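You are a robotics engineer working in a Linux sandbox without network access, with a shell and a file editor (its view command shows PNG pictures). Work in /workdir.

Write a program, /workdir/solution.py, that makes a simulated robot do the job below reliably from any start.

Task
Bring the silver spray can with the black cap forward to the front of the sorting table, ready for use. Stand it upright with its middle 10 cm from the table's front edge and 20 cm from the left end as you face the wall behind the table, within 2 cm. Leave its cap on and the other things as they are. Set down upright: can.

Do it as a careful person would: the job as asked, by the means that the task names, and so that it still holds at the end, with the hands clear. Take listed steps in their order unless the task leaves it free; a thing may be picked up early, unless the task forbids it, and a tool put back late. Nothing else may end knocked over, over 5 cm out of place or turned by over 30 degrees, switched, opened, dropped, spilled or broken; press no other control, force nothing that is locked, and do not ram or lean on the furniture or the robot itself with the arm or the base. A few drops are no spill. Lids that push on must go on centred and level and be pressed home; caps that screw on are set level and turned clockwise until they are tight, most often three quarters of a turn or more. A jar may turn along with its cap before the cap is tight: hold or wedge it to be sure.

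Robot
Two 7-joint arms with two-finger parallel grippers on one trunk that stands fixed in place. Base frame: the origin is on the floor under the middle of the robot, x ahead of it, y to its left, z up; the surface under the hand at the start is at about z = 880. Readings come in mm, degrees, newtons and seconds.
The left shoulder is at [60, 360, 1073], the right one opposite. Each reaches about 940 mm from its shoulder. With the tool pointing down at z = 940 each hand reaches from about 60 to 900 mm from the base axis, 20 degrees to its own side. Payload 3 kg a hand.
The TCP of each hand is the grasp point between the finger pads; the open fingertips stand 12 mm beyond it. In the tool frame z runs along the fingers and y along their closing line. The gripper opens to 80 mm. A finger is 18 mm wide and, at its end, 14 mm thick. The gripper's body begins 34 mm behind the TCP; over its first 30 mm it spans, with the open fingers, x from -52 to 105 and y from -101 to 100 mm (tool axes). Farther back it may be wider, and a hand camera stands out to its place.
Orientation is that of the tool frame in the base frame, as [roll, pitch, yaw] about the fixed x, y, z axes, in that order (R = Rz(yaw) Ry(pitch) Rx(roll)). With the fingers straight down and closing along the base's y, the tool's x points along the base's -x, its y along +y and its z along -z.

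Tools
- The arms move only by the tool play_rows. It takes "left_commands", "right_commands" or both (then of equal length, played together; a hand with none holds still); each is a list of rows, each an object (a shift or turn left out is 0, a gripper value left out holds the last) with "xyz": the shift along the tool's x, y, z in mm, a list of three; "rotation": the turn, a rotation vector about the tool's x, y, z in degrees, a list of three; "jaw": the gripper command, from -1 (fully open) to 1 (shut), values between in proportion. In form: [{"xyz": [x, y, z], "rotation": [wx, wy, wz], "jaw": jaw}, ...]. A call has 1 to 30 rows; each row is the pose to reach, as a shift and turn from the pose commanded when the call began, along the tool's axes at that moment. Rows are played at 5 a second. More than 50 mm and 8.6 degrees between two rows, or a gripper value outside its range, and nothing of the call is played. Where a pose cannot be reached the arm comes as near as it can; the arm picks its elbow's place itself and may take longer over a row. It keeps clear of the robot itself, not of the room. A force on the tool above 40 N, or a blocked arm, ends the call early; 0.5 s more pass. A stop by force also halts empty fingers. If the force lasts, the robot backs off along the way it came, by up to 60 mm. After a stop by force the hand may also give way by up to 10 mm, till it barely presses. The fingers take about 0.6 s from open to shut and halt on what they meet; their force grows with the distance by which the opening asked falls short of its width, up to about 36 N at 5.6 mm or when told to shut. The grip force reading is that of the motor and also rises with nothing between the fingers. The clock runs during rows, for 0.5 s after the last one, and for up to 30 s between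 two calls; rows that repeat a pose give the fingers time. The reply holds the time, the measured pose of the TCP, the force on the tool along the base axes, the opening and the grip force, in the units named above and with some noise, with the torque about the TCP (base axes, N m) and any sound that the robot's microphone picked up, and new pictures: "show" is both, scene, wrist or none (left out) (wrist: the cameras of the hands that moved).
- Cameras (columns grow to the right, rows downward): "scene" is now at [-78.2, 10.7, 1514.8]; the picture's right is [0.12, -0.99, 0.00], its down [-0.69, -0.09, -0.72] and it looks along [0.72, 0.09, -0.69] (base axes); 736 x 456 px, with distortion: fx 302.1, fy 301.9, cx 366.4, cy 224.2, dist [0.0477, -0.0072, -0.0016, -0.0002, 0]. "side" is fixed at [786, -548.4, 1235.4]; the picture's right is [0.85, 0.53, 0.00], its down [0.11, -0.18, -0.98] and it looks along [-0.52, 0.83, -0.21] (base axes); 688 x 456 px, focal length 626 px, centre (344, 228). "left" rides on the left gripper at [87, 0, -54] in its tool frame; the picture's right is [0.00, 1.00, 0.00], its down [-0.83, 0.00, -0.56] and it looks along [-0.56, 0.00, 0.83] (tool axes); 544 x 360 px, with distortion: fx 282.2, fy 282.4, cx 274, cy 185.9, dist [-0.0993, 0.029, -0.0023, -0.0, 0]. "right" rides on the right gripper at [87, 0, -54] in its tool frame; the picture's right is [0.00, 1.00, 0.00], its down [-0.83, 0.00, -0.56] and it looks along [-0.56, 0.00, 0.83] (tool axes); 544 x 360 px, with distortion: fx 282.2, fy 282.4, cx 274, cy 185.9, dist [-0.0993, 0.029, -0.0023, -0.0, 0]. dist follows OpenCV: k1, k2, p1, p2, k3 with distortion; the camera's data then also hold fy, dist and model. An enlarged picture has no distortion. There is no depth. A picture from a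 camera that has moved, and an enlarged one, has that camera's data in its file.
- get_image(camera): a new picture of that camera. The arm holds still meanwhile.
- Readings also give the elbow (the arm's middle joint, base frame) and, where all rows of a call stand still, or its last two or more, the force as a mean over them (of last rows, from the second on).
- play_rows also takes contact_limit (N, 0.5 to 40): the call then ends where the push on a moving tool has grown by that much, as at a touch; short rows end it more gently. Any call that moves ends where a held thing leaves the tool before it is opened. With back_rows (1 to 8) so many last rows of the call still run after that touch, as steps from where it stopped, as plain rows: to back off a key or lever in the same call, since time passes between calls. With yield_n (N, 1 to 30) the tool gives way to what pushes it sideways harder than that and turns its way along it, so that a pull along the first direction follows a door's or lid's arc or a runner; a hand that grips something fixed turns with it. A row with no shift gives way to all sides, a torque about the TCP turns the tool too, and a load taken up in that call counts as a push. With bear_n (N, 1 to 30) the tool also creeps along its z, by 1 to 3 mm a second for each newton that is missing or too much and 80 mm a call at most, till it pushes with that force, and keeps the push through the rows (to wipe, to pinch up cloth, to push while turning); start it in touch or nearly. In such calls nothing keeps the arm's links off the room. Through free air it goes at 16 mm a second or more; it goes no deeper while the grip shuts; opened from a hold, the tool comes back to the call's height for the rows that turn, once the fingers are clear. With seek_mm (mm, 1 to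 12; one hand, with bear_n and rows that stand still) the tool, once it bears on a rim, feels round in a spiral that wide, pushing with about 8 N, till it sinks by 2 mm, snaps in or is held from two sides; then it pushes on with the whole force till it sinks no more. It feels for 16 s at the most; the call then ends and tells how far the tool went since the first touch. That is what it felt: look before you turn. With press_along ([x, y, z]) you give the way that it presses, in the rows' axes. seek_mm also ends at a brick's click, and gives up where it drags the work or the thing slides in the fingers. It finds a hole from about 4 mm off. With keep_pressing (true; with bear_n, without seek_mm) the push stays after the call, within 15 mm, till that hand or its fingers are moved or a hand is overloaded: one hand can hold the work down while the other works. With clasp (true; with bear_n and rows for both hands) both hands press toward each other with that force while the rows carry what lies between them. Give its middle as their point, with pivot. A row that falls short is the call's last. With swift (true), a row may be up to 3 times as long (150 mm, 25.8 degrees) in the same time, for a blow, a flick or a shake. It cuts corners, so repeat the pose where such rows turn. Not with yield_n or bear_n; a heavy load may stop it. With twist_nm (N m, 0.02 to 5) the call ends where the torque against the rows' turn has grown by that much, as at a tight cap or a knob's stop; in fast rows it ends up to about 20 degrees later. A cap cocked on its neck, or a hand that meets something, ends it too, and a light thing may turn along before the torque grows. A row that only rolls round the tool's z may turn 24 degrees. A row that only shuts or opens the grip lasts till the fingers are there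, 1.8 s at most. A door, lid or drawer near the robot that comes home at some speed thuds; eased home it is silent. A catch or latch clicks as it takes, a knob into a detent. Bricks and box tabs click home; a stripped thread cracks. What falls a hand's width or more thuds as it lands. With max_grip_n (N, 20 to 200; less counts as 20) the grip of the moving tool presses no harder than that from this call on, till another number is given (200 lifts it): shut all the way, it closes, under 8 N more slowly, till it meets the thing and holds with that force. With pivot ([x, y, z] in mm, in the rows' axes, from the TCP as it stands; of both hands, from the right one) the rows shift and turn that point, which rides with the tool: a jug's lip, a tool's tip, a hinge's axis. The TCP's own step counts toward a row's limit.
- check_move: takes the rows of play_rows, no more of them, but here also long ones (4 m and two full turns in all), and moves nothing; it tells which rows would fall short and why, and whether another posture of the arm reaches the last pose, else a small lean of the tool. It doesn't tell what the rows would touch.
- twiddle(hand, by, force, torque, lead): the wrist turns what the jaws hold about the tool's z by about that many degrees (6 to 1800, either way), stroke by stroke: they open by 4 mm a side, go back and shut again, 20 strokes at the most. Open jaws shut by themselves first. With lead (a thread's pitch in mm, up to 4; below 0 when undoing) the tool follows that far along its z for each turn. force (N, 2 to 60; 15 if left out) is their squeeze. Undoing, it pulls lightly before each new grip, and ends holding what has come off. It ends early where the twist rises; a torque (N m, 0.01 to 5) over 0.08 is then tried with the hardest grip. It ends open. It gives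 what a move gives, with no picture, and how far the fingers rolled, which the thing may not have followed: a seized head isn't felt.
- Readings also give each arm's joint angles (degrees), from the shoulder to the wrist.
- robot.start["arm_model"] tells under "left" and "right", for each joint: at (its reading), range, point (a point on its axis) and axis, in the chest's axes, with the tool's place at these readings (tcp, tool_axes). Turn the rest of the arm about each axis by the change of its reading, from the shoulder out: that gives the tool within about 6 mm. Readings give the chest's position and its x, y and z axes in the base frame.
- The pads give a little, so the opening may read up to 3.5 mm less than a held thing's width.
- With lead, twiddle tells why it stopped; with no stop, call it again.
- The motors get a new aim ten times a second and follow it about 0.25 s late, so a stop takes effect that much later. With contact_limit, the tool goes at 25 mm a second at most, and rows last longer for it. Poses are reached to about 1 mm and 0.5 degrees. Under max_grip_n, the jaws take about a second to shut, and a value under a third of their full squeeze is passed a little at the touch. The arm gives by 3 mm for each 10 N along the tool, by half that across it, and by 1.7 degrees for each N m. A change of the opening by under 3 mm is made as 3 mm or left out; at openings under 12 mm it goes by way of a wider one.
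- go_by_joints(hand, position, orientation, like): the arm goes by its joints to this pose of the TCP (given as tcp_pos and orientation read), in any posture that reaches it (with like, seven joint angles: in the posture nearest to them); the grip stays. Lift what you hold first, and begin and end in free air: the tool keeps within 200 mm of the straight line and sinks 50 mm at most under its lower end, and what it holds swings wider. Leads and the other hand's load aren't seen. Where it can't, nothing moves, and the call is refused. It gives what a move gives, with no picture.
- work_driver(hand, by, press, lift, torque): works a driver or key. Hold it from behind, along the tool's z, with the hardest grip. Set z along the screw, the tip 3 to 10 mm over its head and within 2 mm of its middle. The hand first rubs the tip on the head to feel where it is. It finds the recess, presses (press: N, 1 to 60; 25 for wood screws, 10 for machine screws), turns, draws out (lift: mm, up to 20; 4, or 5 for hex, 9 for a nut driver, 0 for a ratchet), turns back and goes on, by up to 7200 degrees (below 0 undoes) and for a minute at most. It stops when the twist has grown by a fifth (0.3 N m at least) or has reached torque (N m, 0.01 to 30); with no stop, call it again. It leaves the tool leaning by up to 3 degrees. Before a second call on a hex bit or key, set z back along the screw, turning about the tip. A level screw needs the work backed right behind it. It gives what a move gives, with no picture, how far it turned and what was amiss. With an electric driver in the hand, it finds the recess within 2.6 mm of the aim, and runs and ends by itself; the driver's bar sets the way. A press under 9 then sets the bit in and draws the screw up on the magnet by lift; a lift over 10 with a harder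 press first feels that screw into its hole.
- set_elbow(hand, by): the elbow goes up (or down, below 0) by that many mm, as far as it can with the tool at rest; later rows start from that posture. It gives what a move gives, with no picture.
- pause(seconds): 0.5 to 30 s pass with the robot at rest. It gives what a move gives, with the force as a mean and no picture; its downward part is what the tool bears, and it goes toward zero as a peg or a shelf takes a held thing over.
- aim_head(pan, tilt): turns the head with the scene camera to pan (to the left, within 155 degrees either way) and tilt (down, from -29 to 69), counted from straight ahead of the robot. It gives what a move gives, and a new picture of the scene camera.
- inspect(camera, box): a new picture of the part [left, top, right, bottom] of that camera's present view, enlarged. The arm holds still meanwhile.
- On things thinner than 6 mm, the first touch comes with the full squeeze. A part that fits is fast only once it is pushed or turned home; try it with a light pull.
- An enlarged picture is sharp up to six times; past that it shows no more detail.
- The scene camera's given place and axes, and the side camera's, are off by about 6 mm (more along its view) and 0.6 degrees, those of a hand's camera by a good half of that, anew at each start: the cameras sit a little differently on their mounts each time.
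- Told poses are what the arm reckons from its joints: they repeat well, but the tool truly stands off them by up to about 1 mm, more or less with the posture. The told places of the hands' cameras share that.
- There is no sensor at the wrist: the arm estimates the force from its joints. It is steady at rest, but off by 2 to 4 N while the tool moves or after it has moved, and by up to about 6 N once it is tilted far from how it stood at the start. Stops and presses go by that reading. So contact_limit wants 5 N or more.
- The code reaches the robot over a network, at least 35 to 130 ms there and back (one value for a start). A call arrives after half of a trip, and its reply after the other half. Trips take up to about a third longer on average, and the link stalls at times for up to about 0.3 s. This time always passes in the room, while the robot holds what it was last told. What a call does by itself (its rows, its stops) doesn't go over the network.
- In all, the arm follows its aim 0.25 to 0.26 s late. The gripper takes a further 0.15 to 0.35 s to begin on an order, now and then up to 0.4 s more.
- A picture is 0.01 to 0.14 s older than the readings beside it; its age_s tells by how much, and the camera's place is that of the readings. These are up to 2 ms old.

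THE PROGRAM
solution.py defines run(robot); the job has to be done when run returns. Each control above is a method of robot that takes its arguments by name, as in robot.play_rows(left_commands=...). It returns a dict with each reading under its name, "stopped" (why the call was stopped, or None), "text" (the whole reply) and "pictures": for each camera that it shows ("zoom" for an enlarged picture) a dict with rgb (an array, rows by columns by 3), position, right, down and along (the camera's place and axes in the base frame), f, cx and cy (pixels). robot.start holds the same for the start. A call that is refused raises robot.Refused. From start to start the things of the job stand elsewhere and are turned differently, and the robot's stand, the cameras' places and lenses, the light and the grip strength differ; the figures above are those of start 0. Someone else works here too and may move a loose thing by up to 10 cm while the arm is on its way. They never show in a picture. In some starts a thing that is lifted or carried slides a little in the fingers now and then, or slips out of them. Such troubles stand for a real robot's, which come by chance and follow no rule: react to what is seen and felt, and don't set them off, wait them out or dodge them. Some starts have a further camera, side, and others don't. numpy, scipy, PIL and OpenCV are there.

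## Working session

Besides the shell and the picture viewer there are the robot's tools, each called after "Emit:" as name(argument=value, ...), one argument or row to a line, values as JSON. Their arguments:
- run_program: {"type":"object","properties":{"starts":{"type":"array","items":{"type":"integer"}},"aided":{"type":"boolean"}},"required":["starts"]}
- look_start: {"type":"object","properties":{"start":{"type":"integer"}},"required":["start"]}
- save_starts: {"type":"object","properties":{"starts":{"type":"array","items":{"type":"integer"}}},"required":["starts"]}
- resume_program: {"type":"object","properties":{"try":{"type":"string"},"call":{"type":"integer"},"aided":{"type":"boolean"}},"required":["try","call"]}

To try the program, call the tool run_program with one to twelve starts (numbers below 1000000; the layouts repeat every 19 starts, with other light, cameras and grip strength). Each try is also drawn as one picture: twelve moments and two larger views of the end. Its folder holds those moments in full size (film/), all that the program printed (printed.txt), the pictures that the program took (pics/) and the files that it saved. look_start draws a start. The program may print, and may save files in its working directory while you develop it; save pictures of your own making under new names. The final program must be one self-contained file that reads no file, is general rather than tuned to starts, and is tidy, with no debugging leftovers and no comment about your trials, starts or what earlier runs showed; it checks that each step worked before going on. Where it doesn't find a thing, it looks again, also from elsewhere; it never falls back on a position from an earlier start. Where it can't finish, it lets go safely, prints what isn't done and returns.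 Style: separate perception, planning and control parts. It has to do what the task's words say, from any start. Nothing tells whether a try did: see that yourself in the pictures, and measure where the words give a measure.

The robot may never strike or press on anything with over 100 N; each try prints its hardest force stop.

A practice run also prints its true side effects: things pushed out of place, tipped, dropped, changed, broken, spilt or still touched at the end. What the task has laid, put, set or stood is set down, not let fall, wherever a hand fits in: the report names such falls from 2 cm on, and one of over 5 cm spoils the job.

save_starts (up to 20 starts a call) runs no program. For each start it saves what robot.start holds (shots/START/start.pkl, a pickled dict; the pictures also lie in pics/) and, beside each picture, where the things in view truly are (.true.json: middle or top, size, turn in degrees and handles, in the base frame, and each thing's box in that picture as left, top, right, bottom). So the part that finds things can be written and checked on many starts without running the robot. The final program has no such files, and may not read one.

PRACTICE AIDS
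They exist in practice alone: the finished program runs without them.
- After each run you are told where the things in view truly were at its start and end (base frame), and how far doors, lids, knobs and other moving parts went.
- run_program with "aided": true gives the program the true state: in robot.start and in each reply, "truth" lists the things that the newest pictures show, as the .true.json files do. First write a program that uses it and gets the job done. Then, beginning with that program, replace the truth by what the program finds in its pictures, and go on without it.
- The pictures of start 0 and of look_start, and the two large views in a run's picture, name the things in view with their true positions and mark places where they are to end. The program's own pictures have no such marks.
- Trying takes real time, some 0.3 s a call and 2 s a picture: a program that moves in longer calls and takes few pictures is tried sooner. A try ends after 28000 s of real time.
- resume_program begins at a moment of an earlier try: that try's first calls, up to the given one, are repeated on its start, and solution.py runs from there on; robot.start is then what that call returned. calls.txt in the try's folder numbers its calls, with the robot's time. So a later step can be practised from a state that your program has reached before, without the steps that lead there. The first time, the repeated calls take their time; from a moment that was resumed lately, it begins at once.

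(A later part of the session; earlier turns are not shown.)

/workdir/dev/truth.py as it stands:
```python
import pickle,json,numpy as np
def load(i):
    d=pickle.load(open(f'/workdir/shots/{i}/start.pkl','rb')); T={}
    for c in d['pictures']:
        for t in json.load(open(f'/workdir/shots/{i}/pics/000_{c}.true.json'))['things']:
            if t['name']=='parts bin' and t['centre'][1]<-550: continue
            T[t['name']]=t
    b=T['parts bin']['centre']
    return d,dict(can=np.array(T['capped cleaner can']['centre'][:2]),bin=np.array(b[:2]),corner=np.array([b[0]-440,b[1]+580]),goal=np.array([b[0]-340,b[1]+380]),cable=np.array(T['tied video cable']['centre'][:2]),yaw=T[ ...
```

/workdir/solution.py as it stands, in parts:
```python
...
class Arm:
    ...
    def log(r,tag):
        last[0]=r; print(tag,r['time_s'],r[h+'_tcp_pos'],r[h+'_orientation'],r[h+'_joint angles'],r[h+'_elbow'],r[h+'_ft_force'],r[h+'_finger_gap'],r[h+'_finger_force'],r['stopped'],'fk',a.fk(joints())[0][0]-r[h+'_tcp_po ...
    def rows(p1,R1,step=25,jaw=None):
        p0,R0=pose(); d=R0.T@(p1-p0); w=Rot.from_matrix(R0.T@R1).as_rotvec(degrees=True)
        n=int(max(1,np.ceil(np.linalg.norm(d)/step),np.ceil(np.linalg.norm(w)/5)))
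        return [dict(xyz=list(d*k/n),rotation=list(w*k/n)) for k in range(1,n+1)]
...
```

```bash
mkdir -p /workdir/dev/src && cd /workdir/dev/src && cat > 0_head.py <<'EOF'
"""Stand the silver spray can 10 cm from the table's front edge and 20 cm from its left end.

The table's edges, the bins and the can are measured in pictures. One hand takes the can from
the side, by its body, so that nothing pulls on the cap. It carries the can low over the table,
sets it down by touch and withdraws; the result is measured, and corrected if need be.

Lengths are in mm and in the base frame, unless something else is said.
"""
from dataclasses import dataclass, replace
from typing import NamedTuple

import cv2
import numpy as np
from scipy.spatial.transform import Rotation

UP = np.array([0.0, 0.0, 1.0])
TABLE_Z = 880.0
FROM_FRONT, FROM_LEFT, TOLERANCE = 100.0, 200.0, 20.0

CAN_RADIUS, CAP_RADIUS = 32.0, 22.0
SHOULDER_H, NECK_H, CAN_H = 150.0, 165.0, 200.0
BIN_H = 155.0


class Setback(Exception):
    """A step did not work out; the job goes on from a fresh look."""


# ------------------------------------------------------------------------------------------------
# Geometry. These helpers work alike on single items and on stacks of them.
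# ------------------------------------------------------------------------------------------------

def norm(v):
    return np.linalg.norm(v, axis=-1)


def unit(v):
    return v / np.maximum(norm(v), 1e-9)[..., None]


def dot(a, b):
    return (a * b).sum(-1)


def turned(rot, v):
    return np.einsum("...ij,...j->...i", rot, v)


def inverse(rot):
    return np.swapaxes(rot, -1, -2)


def spin(axis, angle):
    """Rotation matrix about a unit axis, by an angle in radians."""
    cross = np.cross(np.eye(3), axis)
    angle = np.asarray(angle, float)[..., None, None]
    return np.eye(3) + np.sin(angle) * cross + (1 - np.cos(angle)) * (cross @ cross)


def rotation_vector(rot):
    return Rotation.from_matrix(rot).as_rotvec()


def rotation_matrix(vector):
    return Rotation.from_rotvec(vector).as_matrix()


class Pose(NamedTuple):
    """The tool's place and axes."""
    pos: np.ndarray
    rot: np.ndarray

    def raised(self, height):
        return Pose(self.pos + height * UP, self.rot)

    def backed(self, distance):
        return Pose(self.pos - distance * self.rot[..., 2], self.rot)

    def toward(self, other, share):
        turn = rotation_vector(other.rot @ inverse(self.rot))
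        return Pose(self.pos + share * (other.pos - self.pos),
                    rotation_matrix(share * turn) @ self.rot)

    def pick(self, index):
        return Pose(self.pos[index], self.rot[index])


class Can(NamedTuple):
    """The middle of the can's bottom, and the direction from there to its cap."""
    foot: np.ndarray
    axis: np.ndarray

    @property
    def middle(self):
        return self.foot + NECK_H / 2 * self.axis

    @property
    def tilt(self):
        return np.degrees(np.arccos(np.clip(self.axis[2], -1, 1)))


@dataclass
class Table:
    """The table's own frame begins at its front left corner: x to the wall, y to the left."""
    corner: np.ndarray
    heading: float
    depth: float = np.inf
    bins_front: float = np.inf
    bins_left: float = -np.inf

    @property
    def rot(self):
        return spin(UP, self.heading)

    def local(self, points):
        return (points - self.corner) @ self.rot

    def point(self, x, y, z=0.0):
        return np.stack(np.broadcast_arrays(x, y, z), -1) @ self.rot.T + self.corner

    @property
    def goal(self):
        return self.point(FROM_FRONT, -FROM_LEFT)


EOF
cat > 2_plan.py <<'EOF'
# ------------------------------------------------------------------------------------------------
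# Planning
# ------------------------------------------------------------------------------------------------

GRIP_H = 120.0        # above the can's foot: on the body, and over its centre of mass
PAD_MIDDLE = 4.0      # the hollow of the pads lies this far beyond the TCP
STAND_OFF = 150.0     # the level approach begins this far from the grip
HOVER = 175.0         # this far above the grip the whole hand is higher than the can
LIFT = 28.0           # enough to pass over flat things on the table
WITHDRAW = 90.0
SIDE_ROOM = 590.0     # the arms stay within this distance of the table's left end
MIN_CLEARANCE = 6.0
FAR = 5000.0

# The hand as balls: x, y, z in the tool frame, and radius.
HAND_BALLS = np.array(
    [(0, y, z, 31) for y in (-71, -35, 0, 35, 71) for z in (-65, -90)]
    + [(x, y, -46, 12) for x in (-12, 12) for y in (-90, 90)]
    + [(0, side * y, z, r) for side in (-1, 1) for y, z, r in ((47, 3, 12), (53, -20, 15))]
    + [(88, 0, -56, 22), (52, 0, -72, 14), (-36, 0, -54, 22)], float)


def angle_about(axis, source, target):
    """The turn about an axis that takes one vector to another."""
    return np.arctan2(np.cross(source, target) @ axis,
                      dot(source, target) - (source @ axis) * (target @ axis))


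def two_turns(outer, inner, source, target, branch):
    """The turns about two crossing axes that take source to target; NaN where none do."""
    cos, normal = outer @ inner, np.cross(outer, inner)
    a = (cos * (source @ inner) - target @ outer) / (cos * cos - 1)
    b = (cos * (target @ outer) - source @ inner) / (cos * cos - 1)
    square = (dot(source, source) - a * a - b * b - 2 * a * b * cos) / (normal @ normal)
    c = branch * np.sqrt(np.where(square >= 0, square, np.nan))
    between = a[:, None] * outer + b[:, None] * inner + c[:, None] * normal
    return angle_about(outer, between, target), angle_about(inner, source, between)


class ArmModel:
    """Kinematics and bulk of one arm. Joint angles are in radians, one posture to a row."""

    def __init__(self, start, hand):
        model = start["arm_model"][hand]
        chest, origin = np.array(start["chest axes"]).T, np.array(start["chest position"])
        self.hand = hand
        self.side = 1 if hand == "left" else -1
        self.home = np.radians(model["at"])
        self.low, self.high = np.radians(model["range"]).T
        self.points = np.array(model["point"]) @ chest.T + origin
        self.axes = unit(np.array(model["axis"]) @ chest.T)
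        self.tool = Pose(chest @ model["tcp"] + origin, chest @ np.array(model["tool_axes"]).T)
        self.balls, self.radii = self._bulk()

    def _bulk(self):
        """Balls that fill the links: their centres link by link, and all their radii."""
        shoulder, upper, elbow, wrist, flange = self.points[[1, 2, 3, 4, 6]]
        ahead = self.tool.rot[:, 2]
        forearm = self.axes[4] * np.sign(self.axes[4] @ (wrist - elbow))
        inward = -self.side * self.axes[5]
        hub = flange + ahead * ((wrist - flange) @ ahead)
        links = {
            2: [((shoulder + upper) / 2, 68)] + [(elbow + t * self.axes[3], 62) for t in (-55, 55)],
            4: [(wrist - along * forearm + across * inward, radius) for along, across, radius in (
                (330, 0, 62), (275, 0, 62), (220, 0, 62), (170, 50, 50), (115, 80, 45),
                (60, 85, 48), (0, 80, 56))],
            5: [(wrist, 60), ((wrist + hub) / 2, 60), (hub, 56), (hub - 35 * ahead, 54)],
            6: [(hub + 55 * ahead, 50), (hub + 90 * ahead, 50)]
            + [(self.tool.pos + self.tool.rot @ ball[:3], ball[3]) for ball in HAND_BALLS]}
        centres = {link: np.array([c for c, _ in balls]) for link, balls in links.items()}
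        return centres, np.array([r for balls in links.values() for _, r in balls], float)

    def _frames(self, joints):
        rot, shift, frames = np.eye(3), np.zeros(3), []
        for axis, point, angle in zip(self.axes, self.points, (joints - self.home).T):
            turn = spin(axis, angle)
            shift = shift + turned(rot, point - turn @ point)
            rot = rot @ turn
            frames.append((rot, shift))
        return frames

    def pose(self, joints):
        rot, shift = self._frames(joints)[-1]
        return Pose(rot @ self.tool.pos + shift, rot @ self.tool.rot)

    def centres(self, joints):
        frames = self._frames(joints)
        return np.concatenate([balls @ inverse(frames[link][0]) + frames[link][1][:, None]
                               for link, balls in self.balls.items()], 1)

    def jacobian(self, joints):
        """Tool motion (metres, radians) for each joint's turn."""
        frames = self._frames(joints)
        tcp = frames[-1][0] @ self.tool.pos + frames[-1][1]
        columns = []
        for (rot, shift), axis, point in zip(frames, self.axes, self.points):
            lever = (tcp - rot @ point - shift) / 1000
            columns.append(np.concatenate([np.cross(rot @ axis, lever), rot @ axis], 1))
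        return np.stack(columns, -1)

    def play(self, joints):
        """Degrees left to the nearest joint stop."""
        return np.degrees(np.minimum(joints - self.low, self.high - joints).min(-1))

    def follow(self, joints, target):
        """Go to nearby poses with the least joint motion, as the arm does in rows."""
        for _ in range(2):
            pose, jacobian = self.pose(joints), self.jacobian(joints)
            error = np.concatenate([(target.pos - pose.pos) / 1000,
                                    rotation_vector(target.rot @ inverse(pose.rot))], 1)
            square = jacobian @ inverse(jacobian) + 1e-5 * np.eye(6)
            step = turned(inverse(jacobian), np.linalg.solve(square, error[..., None])[..., 0])
            joints = joints + np.clip(step, -0.4, 0.4)
        agility = np.sqrt(np.linalg.eigvalsh(square)[:, 0])
        return joints, norm(self.pose(joints).pos - target.pos), agility

    def postures(self, pose, spacing=8.0):
        """All postures that reach a pose, sampled along the last joint's range."""
        shoulder, elbow, wrist, flange = self.points[[0, 3, 4, 6]]
        axes = self.axes
        turn7 = np.arange(self.low[6], self.high[6], np.radians(spacing)) - self.home[6]
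        whole, undo7 = pose.rot @ self.tool.rot.T, spin(axes[6], -turn7)
        rot6 = whole @ undo7
        reach = (undo7 @ (wrist - flange) + flange - self.tool.pos) @ whole.T + pose.pos - shoulder
        fore, upper = wrist - elbow, shoulder - elbow
        r_fore, r_upper = norm(np.cross(fore, axes[3])), norm(np.cross(upper, axes[3]))
        cos = ((r_fore ** 2 + r_upper ** 2 + ((fore - upper) @ axes[3]) ** 2 - dot(reach, reach))
               / (2 * r_fore * r_upper))
        bend = np.arccos(np.where(abs(cos) <= 1, cos, np.nan))
        along, across = np.tile(axes[2], (len(turn7), 1)), np.tile(axes[1], (len(turn7), 1))
        found = []
        for turn4 in angle_about(axes[3], fore, upper) + np.array([bend, -bend]):
            rot4 = spin(axes[3], turn4)
            for wrist_branch in (1, -1):
                turn5, turn6 = two_turns(axes[4], axes[5], turned(inverse(rot6), -reach),
                                         inverse(rot4) @ upper - fore, wrist_branch)
                rot3 = rot6 @ inverse(rot4 @ spin(axes[4], turn5) @ spin(axes[5], turn6))
                for shoulder_branch in (1, -1):
                    turn1, turn2 = two_turns(axes[0], axes[1], along, rot3 @ axes[2],
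                                             shoulder_branch)
                    rest = inverse(spin(axes[0], turn1) @ spin(axes[1], turn2)) @ rot3
                    turn3 = angle_about(axes[2], across, rest @ axes[1])
                    found.append(np.stack([turn1, turn2, turn3, turn4, turn5, turn6, turn7], 1))
        joints = (np.concatenate(found) + self.home - self.low) % (2 * np.pi) + self.low
        return joints[self.play(joints) > 3]


def box_distance(points, low, high):
    outside = np.maximum(np.subtract(low, points), np.subtract(points, high))
    return norm(np.maximum(outside, 0)) + np.minimum(outside.max(-1), 0)


def upright_distance(table, points):
    """Distance from what rises beside the working space: the wall and the bins."""
    local = table.local(points)
    bins = box_distance(local, (table.bins_front, -FAR, -FAR), (FAR, table.bins_left, BIN_H))
    return np.minimum(bins, table.depth - local[..., 0])


def clearance(arm, joints, table, headroom=0.0):
    """The arm's least distance from the room, with the table's top counted headroom higher."""
    centres = arm.centres(joints)
    local = table.local(centres)
    distance = np.minimum.reduce([
        upright_distance(table, centres),
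        box_distance(local, (0, -FAR, -FAR), (FAR, 0, headroom)),
        SIDE_ROOM - local[..., 1],
        centres[..., 0] + 70,
        arm.side * centres[..., 1] + 400])
    return (distance - arm.radii).min(-1)


class Outlook(NamedTuple):
    """The worst that a motion meets: clearance (mm), joint play (degrees), and agility."""
    clearance: np.ndarray
    play: np.ndarray
    agility: np.ndarray

    def plus(self, other):
        return Outlook(*np.minimum(self, other))

    def pick(self, index):
        return Outlook(*(part[index] for part in self))

    @property
    def merit(self):
        merit = (np.minimum(self.clearance, 40) + np.minimum(self.play, 15)
                 + 200 * np.minimum(self.agility, 0.08))
        return np.where((self.clearance > MIN_CLEARANCE) & (self.play > 1), merit, -np.inf)


def rehearse(arm, joints, poses, table, steps=6):
    """Follow straight lines through the poses; gives the last postures and the outlook."""
    outlook = Outlook(*np.full((3, len(joints)), np.inf))
    for source, target in zip(poses, poses[1:]):
        for share in np.arange(1, steps + 1) / steps:
            joints, miss, agility = arm.follow(joints, source.toward(target, share))
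            play = np.where(miss < 2, arm.play(joints), 0)
            outlook = outlook.plus(Outlook(clearance(arm, joints, table), play, agility))
    return joints, outlook


def swing_clearance(arm, source, targets, table):
    """Clearance of joint-space moves that are to pass higher than the can, wherever it is."""
    return np.min([clearance(arm, source + share * (targets - source), table, CAN_H)
                   for share in np.linspace(0.1, 1, 10)], 0)


def level_axes(azimuth):
    """Tool axes with the fingers level, pointing this way (radians), and the camera on top."""
    return spin(UP, azimuth) @ np.array([[0.0, 0, 1], [0, -1, 0], [1, 0, 0]])


def downward_axes(table, lean=0.0):
    """Tool axes with the fingers down, leaning back toward the robot by so many degrees."""
    return table.rot @ spin(np.array([0.0, 1, 0]), np.radians(lean)) @ np.diag([-1.0, 1, -1])


def grip_pose(foot, rot):
    return Pose(foot + GRIP_H * UP, rot).backed(PAD_MIDDLE)


def approach_poses(grip):
    """The way from above to the grip."""
    return [grip.backed(STAND_OFF).raised(HOVER), grip.backed(STAND_OFF), grip]


def carry_poses(grip, release):
    """The way from the grip to the release, and clear of the can again."""
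    away = release.backed(WITHDRAW)
    lifted = grip.raised(LIFT)
    return [grip, lifted, lifted.toward(release.raised(LIFT), 0.5), release.raised(LIFT), release,
            away, away.raised(HOVER)]


class Plan(NamedTuple):
    merit: float
    hand: str
    hover_joints: np.ndarray
    grip_rot: np.ndarray
    release_rot: np.ndarray


def plan_for_arm(arm, now, table, foot):
    """The best side grip and release for one arm, or None."""
    rots = level_axes(table.heading + np.radians(np.arange(-120, 121, 5)))
    found = [arm.postures(grip_pose(foot, rot)) for rot in rots]
    joints = np.concatenate(found)
    grips = grip_pose(foot, np.repeat(rots, [len(f) for f in found], 0))
    keep = clearance(arm, joints, table) > MIN_CLEARANCE if len(joints) else []
    if not np.any(keep):
        return None
    joints, grips = joints[keep], grips.pick(keep)

    hover, outlook = rehearse(arm, joints, approach_poses(grips)[::-1], table)
    outlook = outlook.plus(outlook._replace(
        clearance=np.minimum(clearance(arm, joints, table),
                             swing_clearance(arm, now, hover, table) + 15)))
    effort = 2.0 * norm(hover - now)
    turns = np.radians([0, -15, 15, -30, 30, -50, 50, -70, 70])
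    best = np.argsort(effort - outlook.merit)[:150]
    index, turns = np.repeat(best, len(turns)), np.tile(turns, len(best))

    releases = grip_pose(table.goal, spin(UP, turns) @ grips.rot[index])
    _, onward = rehearse(arm, joints[index], carry_poses(grips.pick(index), releases), table)
    merit = outlook.pick(index).plus(onward).merit - effort[index] - 2.0 * abs(turns)
    k = merit.argmax()
    if not np.isfinite(merit[k]):
        return None
    return Plan(merit[k], arm.hand, hover[index[k]], grips.rot[index[k]], releases.rot[k])


EOF
cd .. && cat > t6.py <<'EOF'
exec(open('src/0_head.py').read()+open('src/2_plan.py').read())
from truth import load
import time
np.set_printoptions(precision=0,suppress=True,linewidth=200)
for i in range(19):
    d,t=load(i); tb=Table(np.array([*t['corner'],880.]),0.,640,280,-435)
    for h in('left','right'):
        a=ArmModel(d,h); t0=time.time()
        home=Pose(tb.point(250,-220,400) if h=='left' else np.array([420,-480,1280.]),downward_axes(tb))
        now,o=rehearse(a,a.home[None],[a.tool,home],tb,12)
        p=plan_for_arm(a,now[0],tb,np.array([*t['can'],880.]))
        if p is None: print(i,h,None); continue
        az=lambda R:round(np.degrees(np.arctan2(R[1,2],R[0,2])))
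        g=grip_pose(np.array([*t['can'],880.]),p.grip_rot)
        _,o=rehearse(a,p.hover_joints[None],approach_poses(g)+carry_poses(g,grip_pose(tb.goal,p.release_rot))[1:],tb)
        print(i,h,round(p.merit),az(p.grip_rot),az(p.release_rot),np.degrees(p.hover_joints),o.clearance,o.play,o.agility*1000,round(time.time()-t0,1))
EOF
python3 t6.py
```

```text
0 left 68 -120 -120 [ -4.  23.   3.  95.  73. 117.  58.] [62.] [47.] [175.] 1.7
0 right 40 -45 -30 [  26.   63.   82.   89. -137.  156.  -73.] [37.] [18.] [142.] 1.6
1 left 68 -115 -115 [-25.  49.  40.  66.  56. 102.  74.] [43.] [38.] [105.] 1.7
1 right 41 -50 -50 [  35.   57.   56.   63. -126.  133.  -76.] [20.] [21.] [94.] 1.7
2 left 55 -50 -120 [ 16.  17.  16. 101. 142.  31.  29.] [32.] [14.] [80.] 0.8
2 right 39 -45 -45 [  -2.   41.   62.   94. -119.  112.  -67.] [16.] [24.] [138.] 0.9
3 left 67 -120 -120 [-40.  16.  48. 112.  67. 103.  57.] [59.] [42.] [125.] 1.6
3 right 41 -55 -40 [  32.   53.   73.   86. -109.  160.  -56.] [40.] [18.] [122.] 1.7
4 left 65 -65 -115 [ 21.  17. -25. 106. 108.  75.  57.] [43.] [35.] [159.] 1.6
4 right 37 -20 -70 [ 84.  40. -47.  83. -74.  55. -65.] [15.] [32.] [90.] 1.5
5 left 67 -120 -120 [-39.  36.  45.  88.  55. 107.  66.] [62.] [46.] [133.] 1.7
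5 right 41 -40 -40 [  30.   59.   75.   83. -133.  145.  -73.] [18.] [19.] [131.] 1.6
6 left None
6 right 27 -5 -75 [  10.   26.   26.   93. -127.   50.  -55.] [15.] [0.] [52.] 0.8
7 left 67 -120 -120 [-28.  20.  29. 103.  66. 111.  57.] [59.] [42.] [179.] 1.7
7 right 41 -45 -30 [  31.   58.   77.   87. -126.  155.  -67.] [28.] [15.] [134.] 1.6
8 left 67 -120 -120 [-27.  31.  55. 100.  65.  84.  64.] [53.] [38.] [100.] 1.5
8 right 40 -90 -75 [ 32.  51.  48.  63. -92. 162. -55.] [21.] [15.] [80.] 1.5
9 left 67 -95 -95 [-41.  67.  71.  61.  30.  80.  86.] [46.] [21.] [88.] 1.6
9 right 37 -20 10 [ 81.  38. -38.  81. -78.  63. -66.] [32.] [20.] [93.] 1.5
10 left 67 -105 -105 [-34.  57.  60.  68.  44.  84.  79.] [49.] [26.] [107.] 1.6
10 right 38 -30 -30 [   6.   42.   70.  100. -122.  115.  -67.] [45.] [30.] [132.] 1.5
11 left 67 -105 -120 [-6. 42. 16. 69. 77. 94. 71.] [53.] [36.] [119.] 1.5
11 right 35 -45 -45 [  28.   33.   38.   89. -101.  113.  -64.] [58.] [40.] [140.] 1.5
12 left 68 -120 -120 [-28.  52.  45.  64.  51. 107.  76.] [53.] [36.] [102.] 1.6
12 right 37 -40 -40 [ 84.  34. -23.  82. -72.  99. -66.] [12.] [49.] [146.] 1.5
13 left 67 -105 -105 [-19.  64.  68.  64.  36.  68.  83.] [47.] [20.] [84.] 1.3
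13 right 39 -60 -60 [  13.   42.   53.   85. -108.  128.  -65.] [35.] [23.] [119.] 1.5
14 left 67 -110 -125 [ -8.   6.  -7. 118.  69. 118.  50.] [45.] [33.] [210.] 1.7
14 right 40 -30 -30 [  36.   50.   72.   92. -118.  143.  -65.] [31.] [24.] [142.] 1.6
15 left 67 -120 -120 [-46.  17.  51. 112.  65. 106.  56.] [54.] [38.] [118.] 1.7
15 right 39 -50 -35 [  34.   57.   76.   86. -120.  160.  -63.] [26.] [17.] [126.] 1.7
16 left 64 0 50 [  25.   22.   15.   97. -124.   48.  -51.] [43.] [27.] [81.] 1.2
16 right 36 -25 -40 [  22.   30.   25.   89. -110.   76.  -63.] [23.] [41.] [103.] 1.3
17 left 67 -115 -115 [ 1. 40. 28. 75. 73. 86. 69.] [43.] [45.] [127.] 1.6
17 right 40 -75 -45 [   4.   54.   76.   89. -116.  157.  -61.] [62.] [18.] [132.] 1.6
18 left 65 -80 -110 [ 21.  28.   2.  88. 105.  61.  60.] [54.] [37.] [80.] 1.2
18 right 37 -60 -60 [ 62.  33. -25.  85. -74.  94. -65.] [38.] [53.] [152.] 1.5
```

```bash
cd /workdir/dev && python3 - <<'EOF'
s=open('src/2_plan.py').read()
a=s.index('    def follow(self'); b=s.index('    def postures(')
s=s[:a]+'''    def follow(self, joints, target):
        """Go to nearby poses with the least joint motion, as the arm does in rows.

        Gives the postures, by how much they miss, and the agility: the Jacobian's least gain."""
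        def error():
            pose = self.pose(joints)
            return np.concatenate([(target.pos - pose.pos) / 1000,
                                   rotation_vector(target.rot @ inverse(pose.rot))], 1)

        def step(jacobian, wanted):
            square = jacobian @ inverse(jacobian) + 1e-5 * np.eye(6)
            weights = np.linalg.solve(square, wanted[..., None])[..., 0]
            return np.clip(turned(inverse(jacobian), weights), -0.4, 0.4)

        wanted = error()
        midway = self.jacobian(joints + step(self.jacobian(joints), wanted) / 2)
        joints = joints + step(midway, wanted)
        joints = joints + step(midway, error())
        agility = np.sqrt(abs(np.linalg.eigvalsh(midway @ inverse(midway))[:, 0]))
        return joints, 1000 * norm(error()[:, :3]), agility

'''+s[b:]
s=s.replace("        centres[..., 0] + 70,\n","        norm(centres[..., :2] - MAST) - MAST_RADIUS,\n")
s=s.replace("MIN_CLEARANCE = 6.0","MAST, MAST_RADIUS = np.array([-150.0, 0.0]), 70.0\nMIN_CLEARANCE = 6.0")
a=s.index('class Plan(')
s=s[:a]+'''class Plan(NamedTuple):
    merit: float
    hand: str
    hover_joints: np.ndarray
    grip_rot: np.ndarray


def plan_releases(arm, joints, grips, table, foot):
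    """For each gripping posture, the best way to face at the release: its outlook and axes."""
    turns = np.radians([0, -15, 15, -30, 30, -50, 50, -70, 70])
    index = np.repeat(np.arange(len(joints)), len(turns))
    turns = np.tile(turns, len(joints))
    releases = grip_pose(foot, spin(UP, turns) @ grips.rot[index])
    _, outlook = rehearse(arm, joints[index], carry_poses(grips.pick(index), releases), table)
    merit = (outlook.merit - 2 * abs(turns)).reshape(len(joints), -1)
    best = merit.argmax(1) + merit.shape[1] * np.arange(len(joints))
    return outlook.pick(best), releases.rot[best]


def plan_grip(arm, now, table, foot):
    """The best side grip for one arm that also gets the can to its place, or None."""
    azimuths = np.radians(np.arange(-120, 121, 5))
    found = [arm.postures(grip_pose(foot, level_axes(table.heading + a))) for a in azimuths]
    joints, azimuths = np.concatenate(found), np.repeat(azimuths, [len(f) for f in found])
    free = clearance(arm, joints, table) > MIN_CLEARANCE
    if not free.any():
        return None
    joints, azimuths = joints[free], azimuths[free]
    grips = grip_pose(foot, level_axes(table.heading + azimuths))

    hover, outlook = rehearse(arm, joints, approach_poses(grips)[::-1], table)
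    swing = swing_clearance(arm, now, hover, table)
    outlook = outlook.plus(outlook._replace(
        clearance=np.minimum(clearance(arm, joints, table), 3 * swing)))
    effort = norm(hover - now) + 2 * abs(azimuths)
    best = np.argsort(effort - outlook.merit)[:120]
    hover, grips, outlook, effort = hover[best], grips.pick(best), outlook.pick(best), effort[best]

    joints, inward = rehearse(arm, hover, approach_poses(grips), table, steps=12)
    onward, _ = plan_releases(arm, joints, grips, table, table.goal)
    merit = outlook.plus(inward).plus(onward).merit - effort
    k = merit.argmax()
    return Plan(merit[k], arm.hand, hover[k], grips.rot[k]) if np.isfinite(merit[k]) else None


'''
open('src/2_plan.py','w').write(s)
s=open('t6.py').read()
s=s.replace("p=plan_for_arm","p=plan_grip").replace("        _,o=rehearse(a,p.hover_joints[None],approach_poses(g)+carry_poses(g,grip_pose(tb.goal,p.release_rot))[1:],tb)","        j,o=rehearse(a,p.hover_joints[None],approach_poses(g),tb,30); o2,rr=plan_releases(a,j,g.pick(None),tb,tb.goal); o=o.plus(o2)").replace("az(p.release_rot)","az(rr[0])")
open('t6.py','w').write(s)
EOF
python3 t6.py
```

```text
0 left 68 0 0 [ 40. -32.  25. 154. -97.  60. -50.] [62.] [17.] [153.] 2.0
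0 right 69 0 0 [ 20. -27.  47. 145. -91.  57. -49.] [62.] [20.] [89.] 1.9
1 left 68 0 0 [  43.  -15.    6.  141. -116.   58.  -45.] [62.] [27.] [190.] 2.0
1 right 69 0 -15 [  25.   -9.   28.  135. -112.   58.  -46.] [62.] [23.] [137.] 2.0
2 left 58 -50 -100 [ 16.  16.  15. 101. 142.  32.  29.] [32.] [14.] [80.] 1.1
2 right 55 -45 -45 [ 31.  26.  15.  93. -96.  93. -62.] [31.] [47.] [159.] 1.2
3 left 68 15 15 [ 28. -11.  56. 133. -78.  91. -53.] [62.] [38.] [108.] 2.0
3 right 69 0 -15 [ 48. -35.  30. 156. -86.  67. -54.] [62.] [15.] [132.] 2.0
4 left 68 0 0 [  29.    2.    2.  122. -133.   44.  -38.] [62.] [18.] [163.] 1.8
4 right 69 0 0 [  40.   16.    3.  105. -119.   51.  -50.] [62.] [18.] [121.] 1.7
5 left 68 5 5 [ 34. -32.  26. 154. -97.  59. -50.] [62.] [17.] [149.] 2.0
5 right 69 0 0 [  42.  -10.   27.  136. -100.   70.  -50.] [62.] [20.] [164.] 1.9
6 left None
6 right 56 -5 -5 [  50.   26.  -24.   91. -116.   37.  -46.] [35.] [24.] [45.] 1.1
7 left 68 5 5 [ 68. -27.   8. 153. -93.  80. -53.] [62.] [18.] [191.] 2.0
7 right 69 0 -30 [ 23. -28.  49. 145. -87.  60. -51.] [62.] [26.] [80.] 2.0
8 left 68 0 0 [ 29.   2.  54. 125. -96.  85. -54.] [62.] [18.] [106.] 1.9
8 right 67 -55 -55 [ 92.   8. -23. 116. -67. 117. -51.] [60.] [41.] [173.] 2.0
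9 left 68 0 15 [  40.   -5.  -11.  129. -135.   45.  -36.] [62.] [17.] [178.] 1.9
9 right 69 0 0 [  48.   16.   -1.  105. -115.   54.  -51.] [62.] [29.] [126.] 1.8
10 left 68 0 0 [  18.   -6.   26.  131. -119.   53.  -43.] [62.] [18.] [126.] 1.8
10 right 69 0 0 [  24.   -4.   22.  129. -119.   55.  -45.] [62.] [19.] [138.] 1.8
11 left 67 -15 15 [  72.   -7.  -29.  131. -138.   45.  -36.] [41.] [17.] [171.] 1.9
11 right 68 -15 -15 [  43.   -2.    6.  128. -105.   70.  -51.] [41.] [40.] [199.] 2.0
12 left 68 0 0 [  32.  -22.   18.  147. -113.   54.  -44.] [62.] [18.] [147.] 2.1
12 right 69 0 0 [  33.   -9.   25.  135. -108.   63.  -48.] [62.] [19.] [143.] 1.9
13 left 66 -70 -100 [  5.  11.  21. 112. 116.  51.  47.] [43.] [23.] [140.] 1.8
13 right 55 -50 -50 [  -2.   36.   67.  102. -110.  122.  -62.] [29.] [27.] [138.] 1.8
14 left 67 40 10 [-42.   3. 121. 128. -73. 115. -49.] [45.] [26.] [88.] 2.1
14 right 69 0 -15 [ 67.  -5.  16. 132. -93.  84. -53.] [47.] [30.] [201.] 1.9
15 left 68 0 0 [ 51. -34.  28. 156. -86.  69. -54.] [62.] [16.] [140.] 2.1
15 right 69 5 -10 [ 55. -32.  24. 155. -92.  67. -52.] [62.] [16.] [156.] 2.0
16 left 68 0 0 [  24.   22.   15.   97. -124.   48.  -51.] [43.] [19.] [80.] 1.7
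16 right 67 -5 -5 [  76.   21.  -51.  104. -118.   35.  -38.] [39.] [23.] [100.] 1.7
17 left 67 -20 -20 [  43.   -0.   18.  125. -123.   52.  -44.] [43.] [15.] [171.] 1.8
17 right 68 -20 -5 [ -7. -49.  47. 156. -86.  38. -50.] [41.] [15.] [91.] 1.9
18 left 66 -65 -80 [ 21.  19.   9. 100. 122.  43.  46.] [42.] [18.] [91.] 1.7
18 right 58 -50 -50 [  -2.   29.   55.  102. -106.  110.  -61.] [32.] [41.] [131.] 1.7
```

```bash
cd /workdir/dev && cat > t7.py <<'EOF'
from truth import load
import numpy as np,cv2
np.set_printoptions(precision=2,suppress=True,linewidth=200)
def proj(p,X):
    d=X-p['position']; return np.round(np.stack([d@p['right']/(d@p['along'])*p['f']+p['cx'],d@p['down']/(d@p['along'])*p['f']+p['cy']],-1)).astype(int)
models=set()
for i in range(38):
    d,t=load(i); p=d['pictures']['scene']; im=cv2.GaussianBlur(p['rgb'].astype(np.float32),(0,0),1); l=np.log(im+10)
    for c,pp in d['pictures'].items(): models.add((c,pp.get('model'),pp['rgb'].shape))
    a=l[...,0]-l[...,2]; b=l[...,1]-(l[...,0]+l[...,2])/2; L=l.mean(-1)
    g=np.array([[t['corner'][0]+x,t['corner'][1]-y,880] for x in range(40,260,20) for y in range(40,200,20)]); uv=proj(p,g)
    wa=a[uv[:,1],uv[:,0]]; wb=b[uv[:,1],uv[:,0]]
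    n=(abs(a)<.4)&(L>np.median(L))
    if i%2: continue
    s=''
    for h in('left','right'):
        q=np.log(cv2.GaussianBlur(d['pictures'][h]['rgb'].astype(np.float32),(0,0),1)+10); qa=q[...,0]-q[...,2]
        s+=' | fing %.2f %.2f wood %.2f'%(np.median(qa[335:355,70:110]),np.median(qa[335:355,440:480]),np.median(qa[(qa>.42)&(q[...,1]>q[...,2]+.2)]) if (qa>.42).any() else 0)
    print(i,'wood a',np.percentile(wa,[10,50]),'b %.2f'%np.median(wb),'neutral a',np.percentile(a[n],[10,50,95]),'b %.2f'%np.median(b[n]),s)
print(models)
EOF
python3 t7.py
```

```text
0 wood a [0.23 0.67] b 0.11 neutral a [0.05 0.07 0.16] b 0.00  | fing -0.01 -0.04 wood 0.58 | fing 0.05 0.06 wood 0.63
2 wood a [0.58 0.59] b 0.12 neutral a [-0.03  0.06  0.1 ] b 0.02  | fing -0.00 -0.01 wood 0.61 | fing 0.01 0.07 wood 0.60
4 wood a [0.43 0.45] b 0.12 neutral a [-0.15 -0.12 -0.06] b 0.01  | fing -0.03 -0.05 wood 0.53 | fing -0.05 -0.07 wood 0.50
6 wood a [0.56 0.58] b 0.13 neutral a [-0.03  0.04  0.08] b 0.02  | fing -0.02 -0.00 wood 0.60 | fing 0.00 0.03 wood 0.59
8 wood a [0.77 0.79] b 0.14 neutral a [0.14 0.25 0.3 ] b 0.03  | fing 0.02 0.01 wood 0.61 | fing 0.12 0.15 wood 0.70
10 wood a [0.69 0.71] b 0.14 neutral a [0.08 0.16 0.21] b 0.03  | fing 0.06 0.06 wood 0.65 | fing 0.08 0.09 wood 0.67
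12 wood a [0.54 0.56] b 0.14 neutral a [-0.05 -0.01  0.05] b 0.03  | fing -0.02 0.01 wood 0.59 | fing 0.00 -0.02 wood 0.57
14 wood a [0.52 0.56] b 0.16 neutral a [-0.04  0.03  0.09] b 0.05  | fing 0.09 0.05 wood 0.64 | fing 0.09 0.07 wood 0.65
16 wood a [0.6  0.62] b 0.14 neutral a [-0.    0.04  0.11] b 0.02  | fing -0.01 -0.03 wood 0.57 | fing 0.11 0.10 wood 0.67
18 wood a [0.53 0.54] b 0.14 neutral a [-0.06  0.01  0.05] b 0.04  | fing 0.00 -0.02 wood 0.59 | fing 0.01 0.06 wood 0.62
20 wood a [0.63 0.65] b 0.16 neutral a [0.02 0.11 0.16] b 0.05  | fing 0.12 0.06 wood 0.68 | fing 0.13 0.16 wood 0.69
22 wood a [0.07 0.52] b 0.14 neutral a [-0.06 -0.01  0.04] b 0.03  | fing -0.01 -0.05 wood 0.57 | fing -0.03 -0.03 wood 0.54
24 wood a [0.28 0.6 ] b 0.11 neutral a [-0.    0.05  0.11] b 0.01  | fing -0.03 -0.04 wood 0.54 | fing -0.05 -0.04 wood 0.56
26 wood a [0.35 0.66] b 0.12 neutral a [0.04 0.11 0.15] b 0.02  | fing 0.07 0.04 wood 0.64 | fing 0.10 0.10 wood 0.69
28 wood a [0.57 0.59] b 0.13 neutral a [-0.03  0.03  0.07] b 0.02  | fing -0.01 -0.02 wood 0.56 | fing 0.09 0.09 wood 0.66
30 wood a [0.67 0.7 ] b 0.13 neutral a [0.06 0.16 0.2 ] b 0.02  | fing 0.07 0.04 wood 0.64 | fing 0.10 0.11 wood 0.69
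32 wood a [0.59 0.61] b 0.13 neutral a [0.   0.07 0.11] b 0.02  | fing 0.07 0.05 wood 0.65 | fing 0.01 0.03 wood 0.60
34 wood a [0.25 0.59] b 0.12 neutral a [-0.02  0.01  0.08] b 0.01  | fing 0.02 -0.00 wood 0.61 | fing 0.08 0.07 wood 0.64
36 wood a [0.54 0.57] b 0.13 neutral a [-0.03  0.02  0.07] b 0.02  | fing -0.12 -0.13 wood 0.45 | fing -0.04 -0.03 wood 0.53
{('right', 'radial', (360, 544, 3)), ('scene', 'radial', (456, 736, 3)), ('side', None, (456, 688, 3)), ('left', 'radial', (360, 544, 3))}
```

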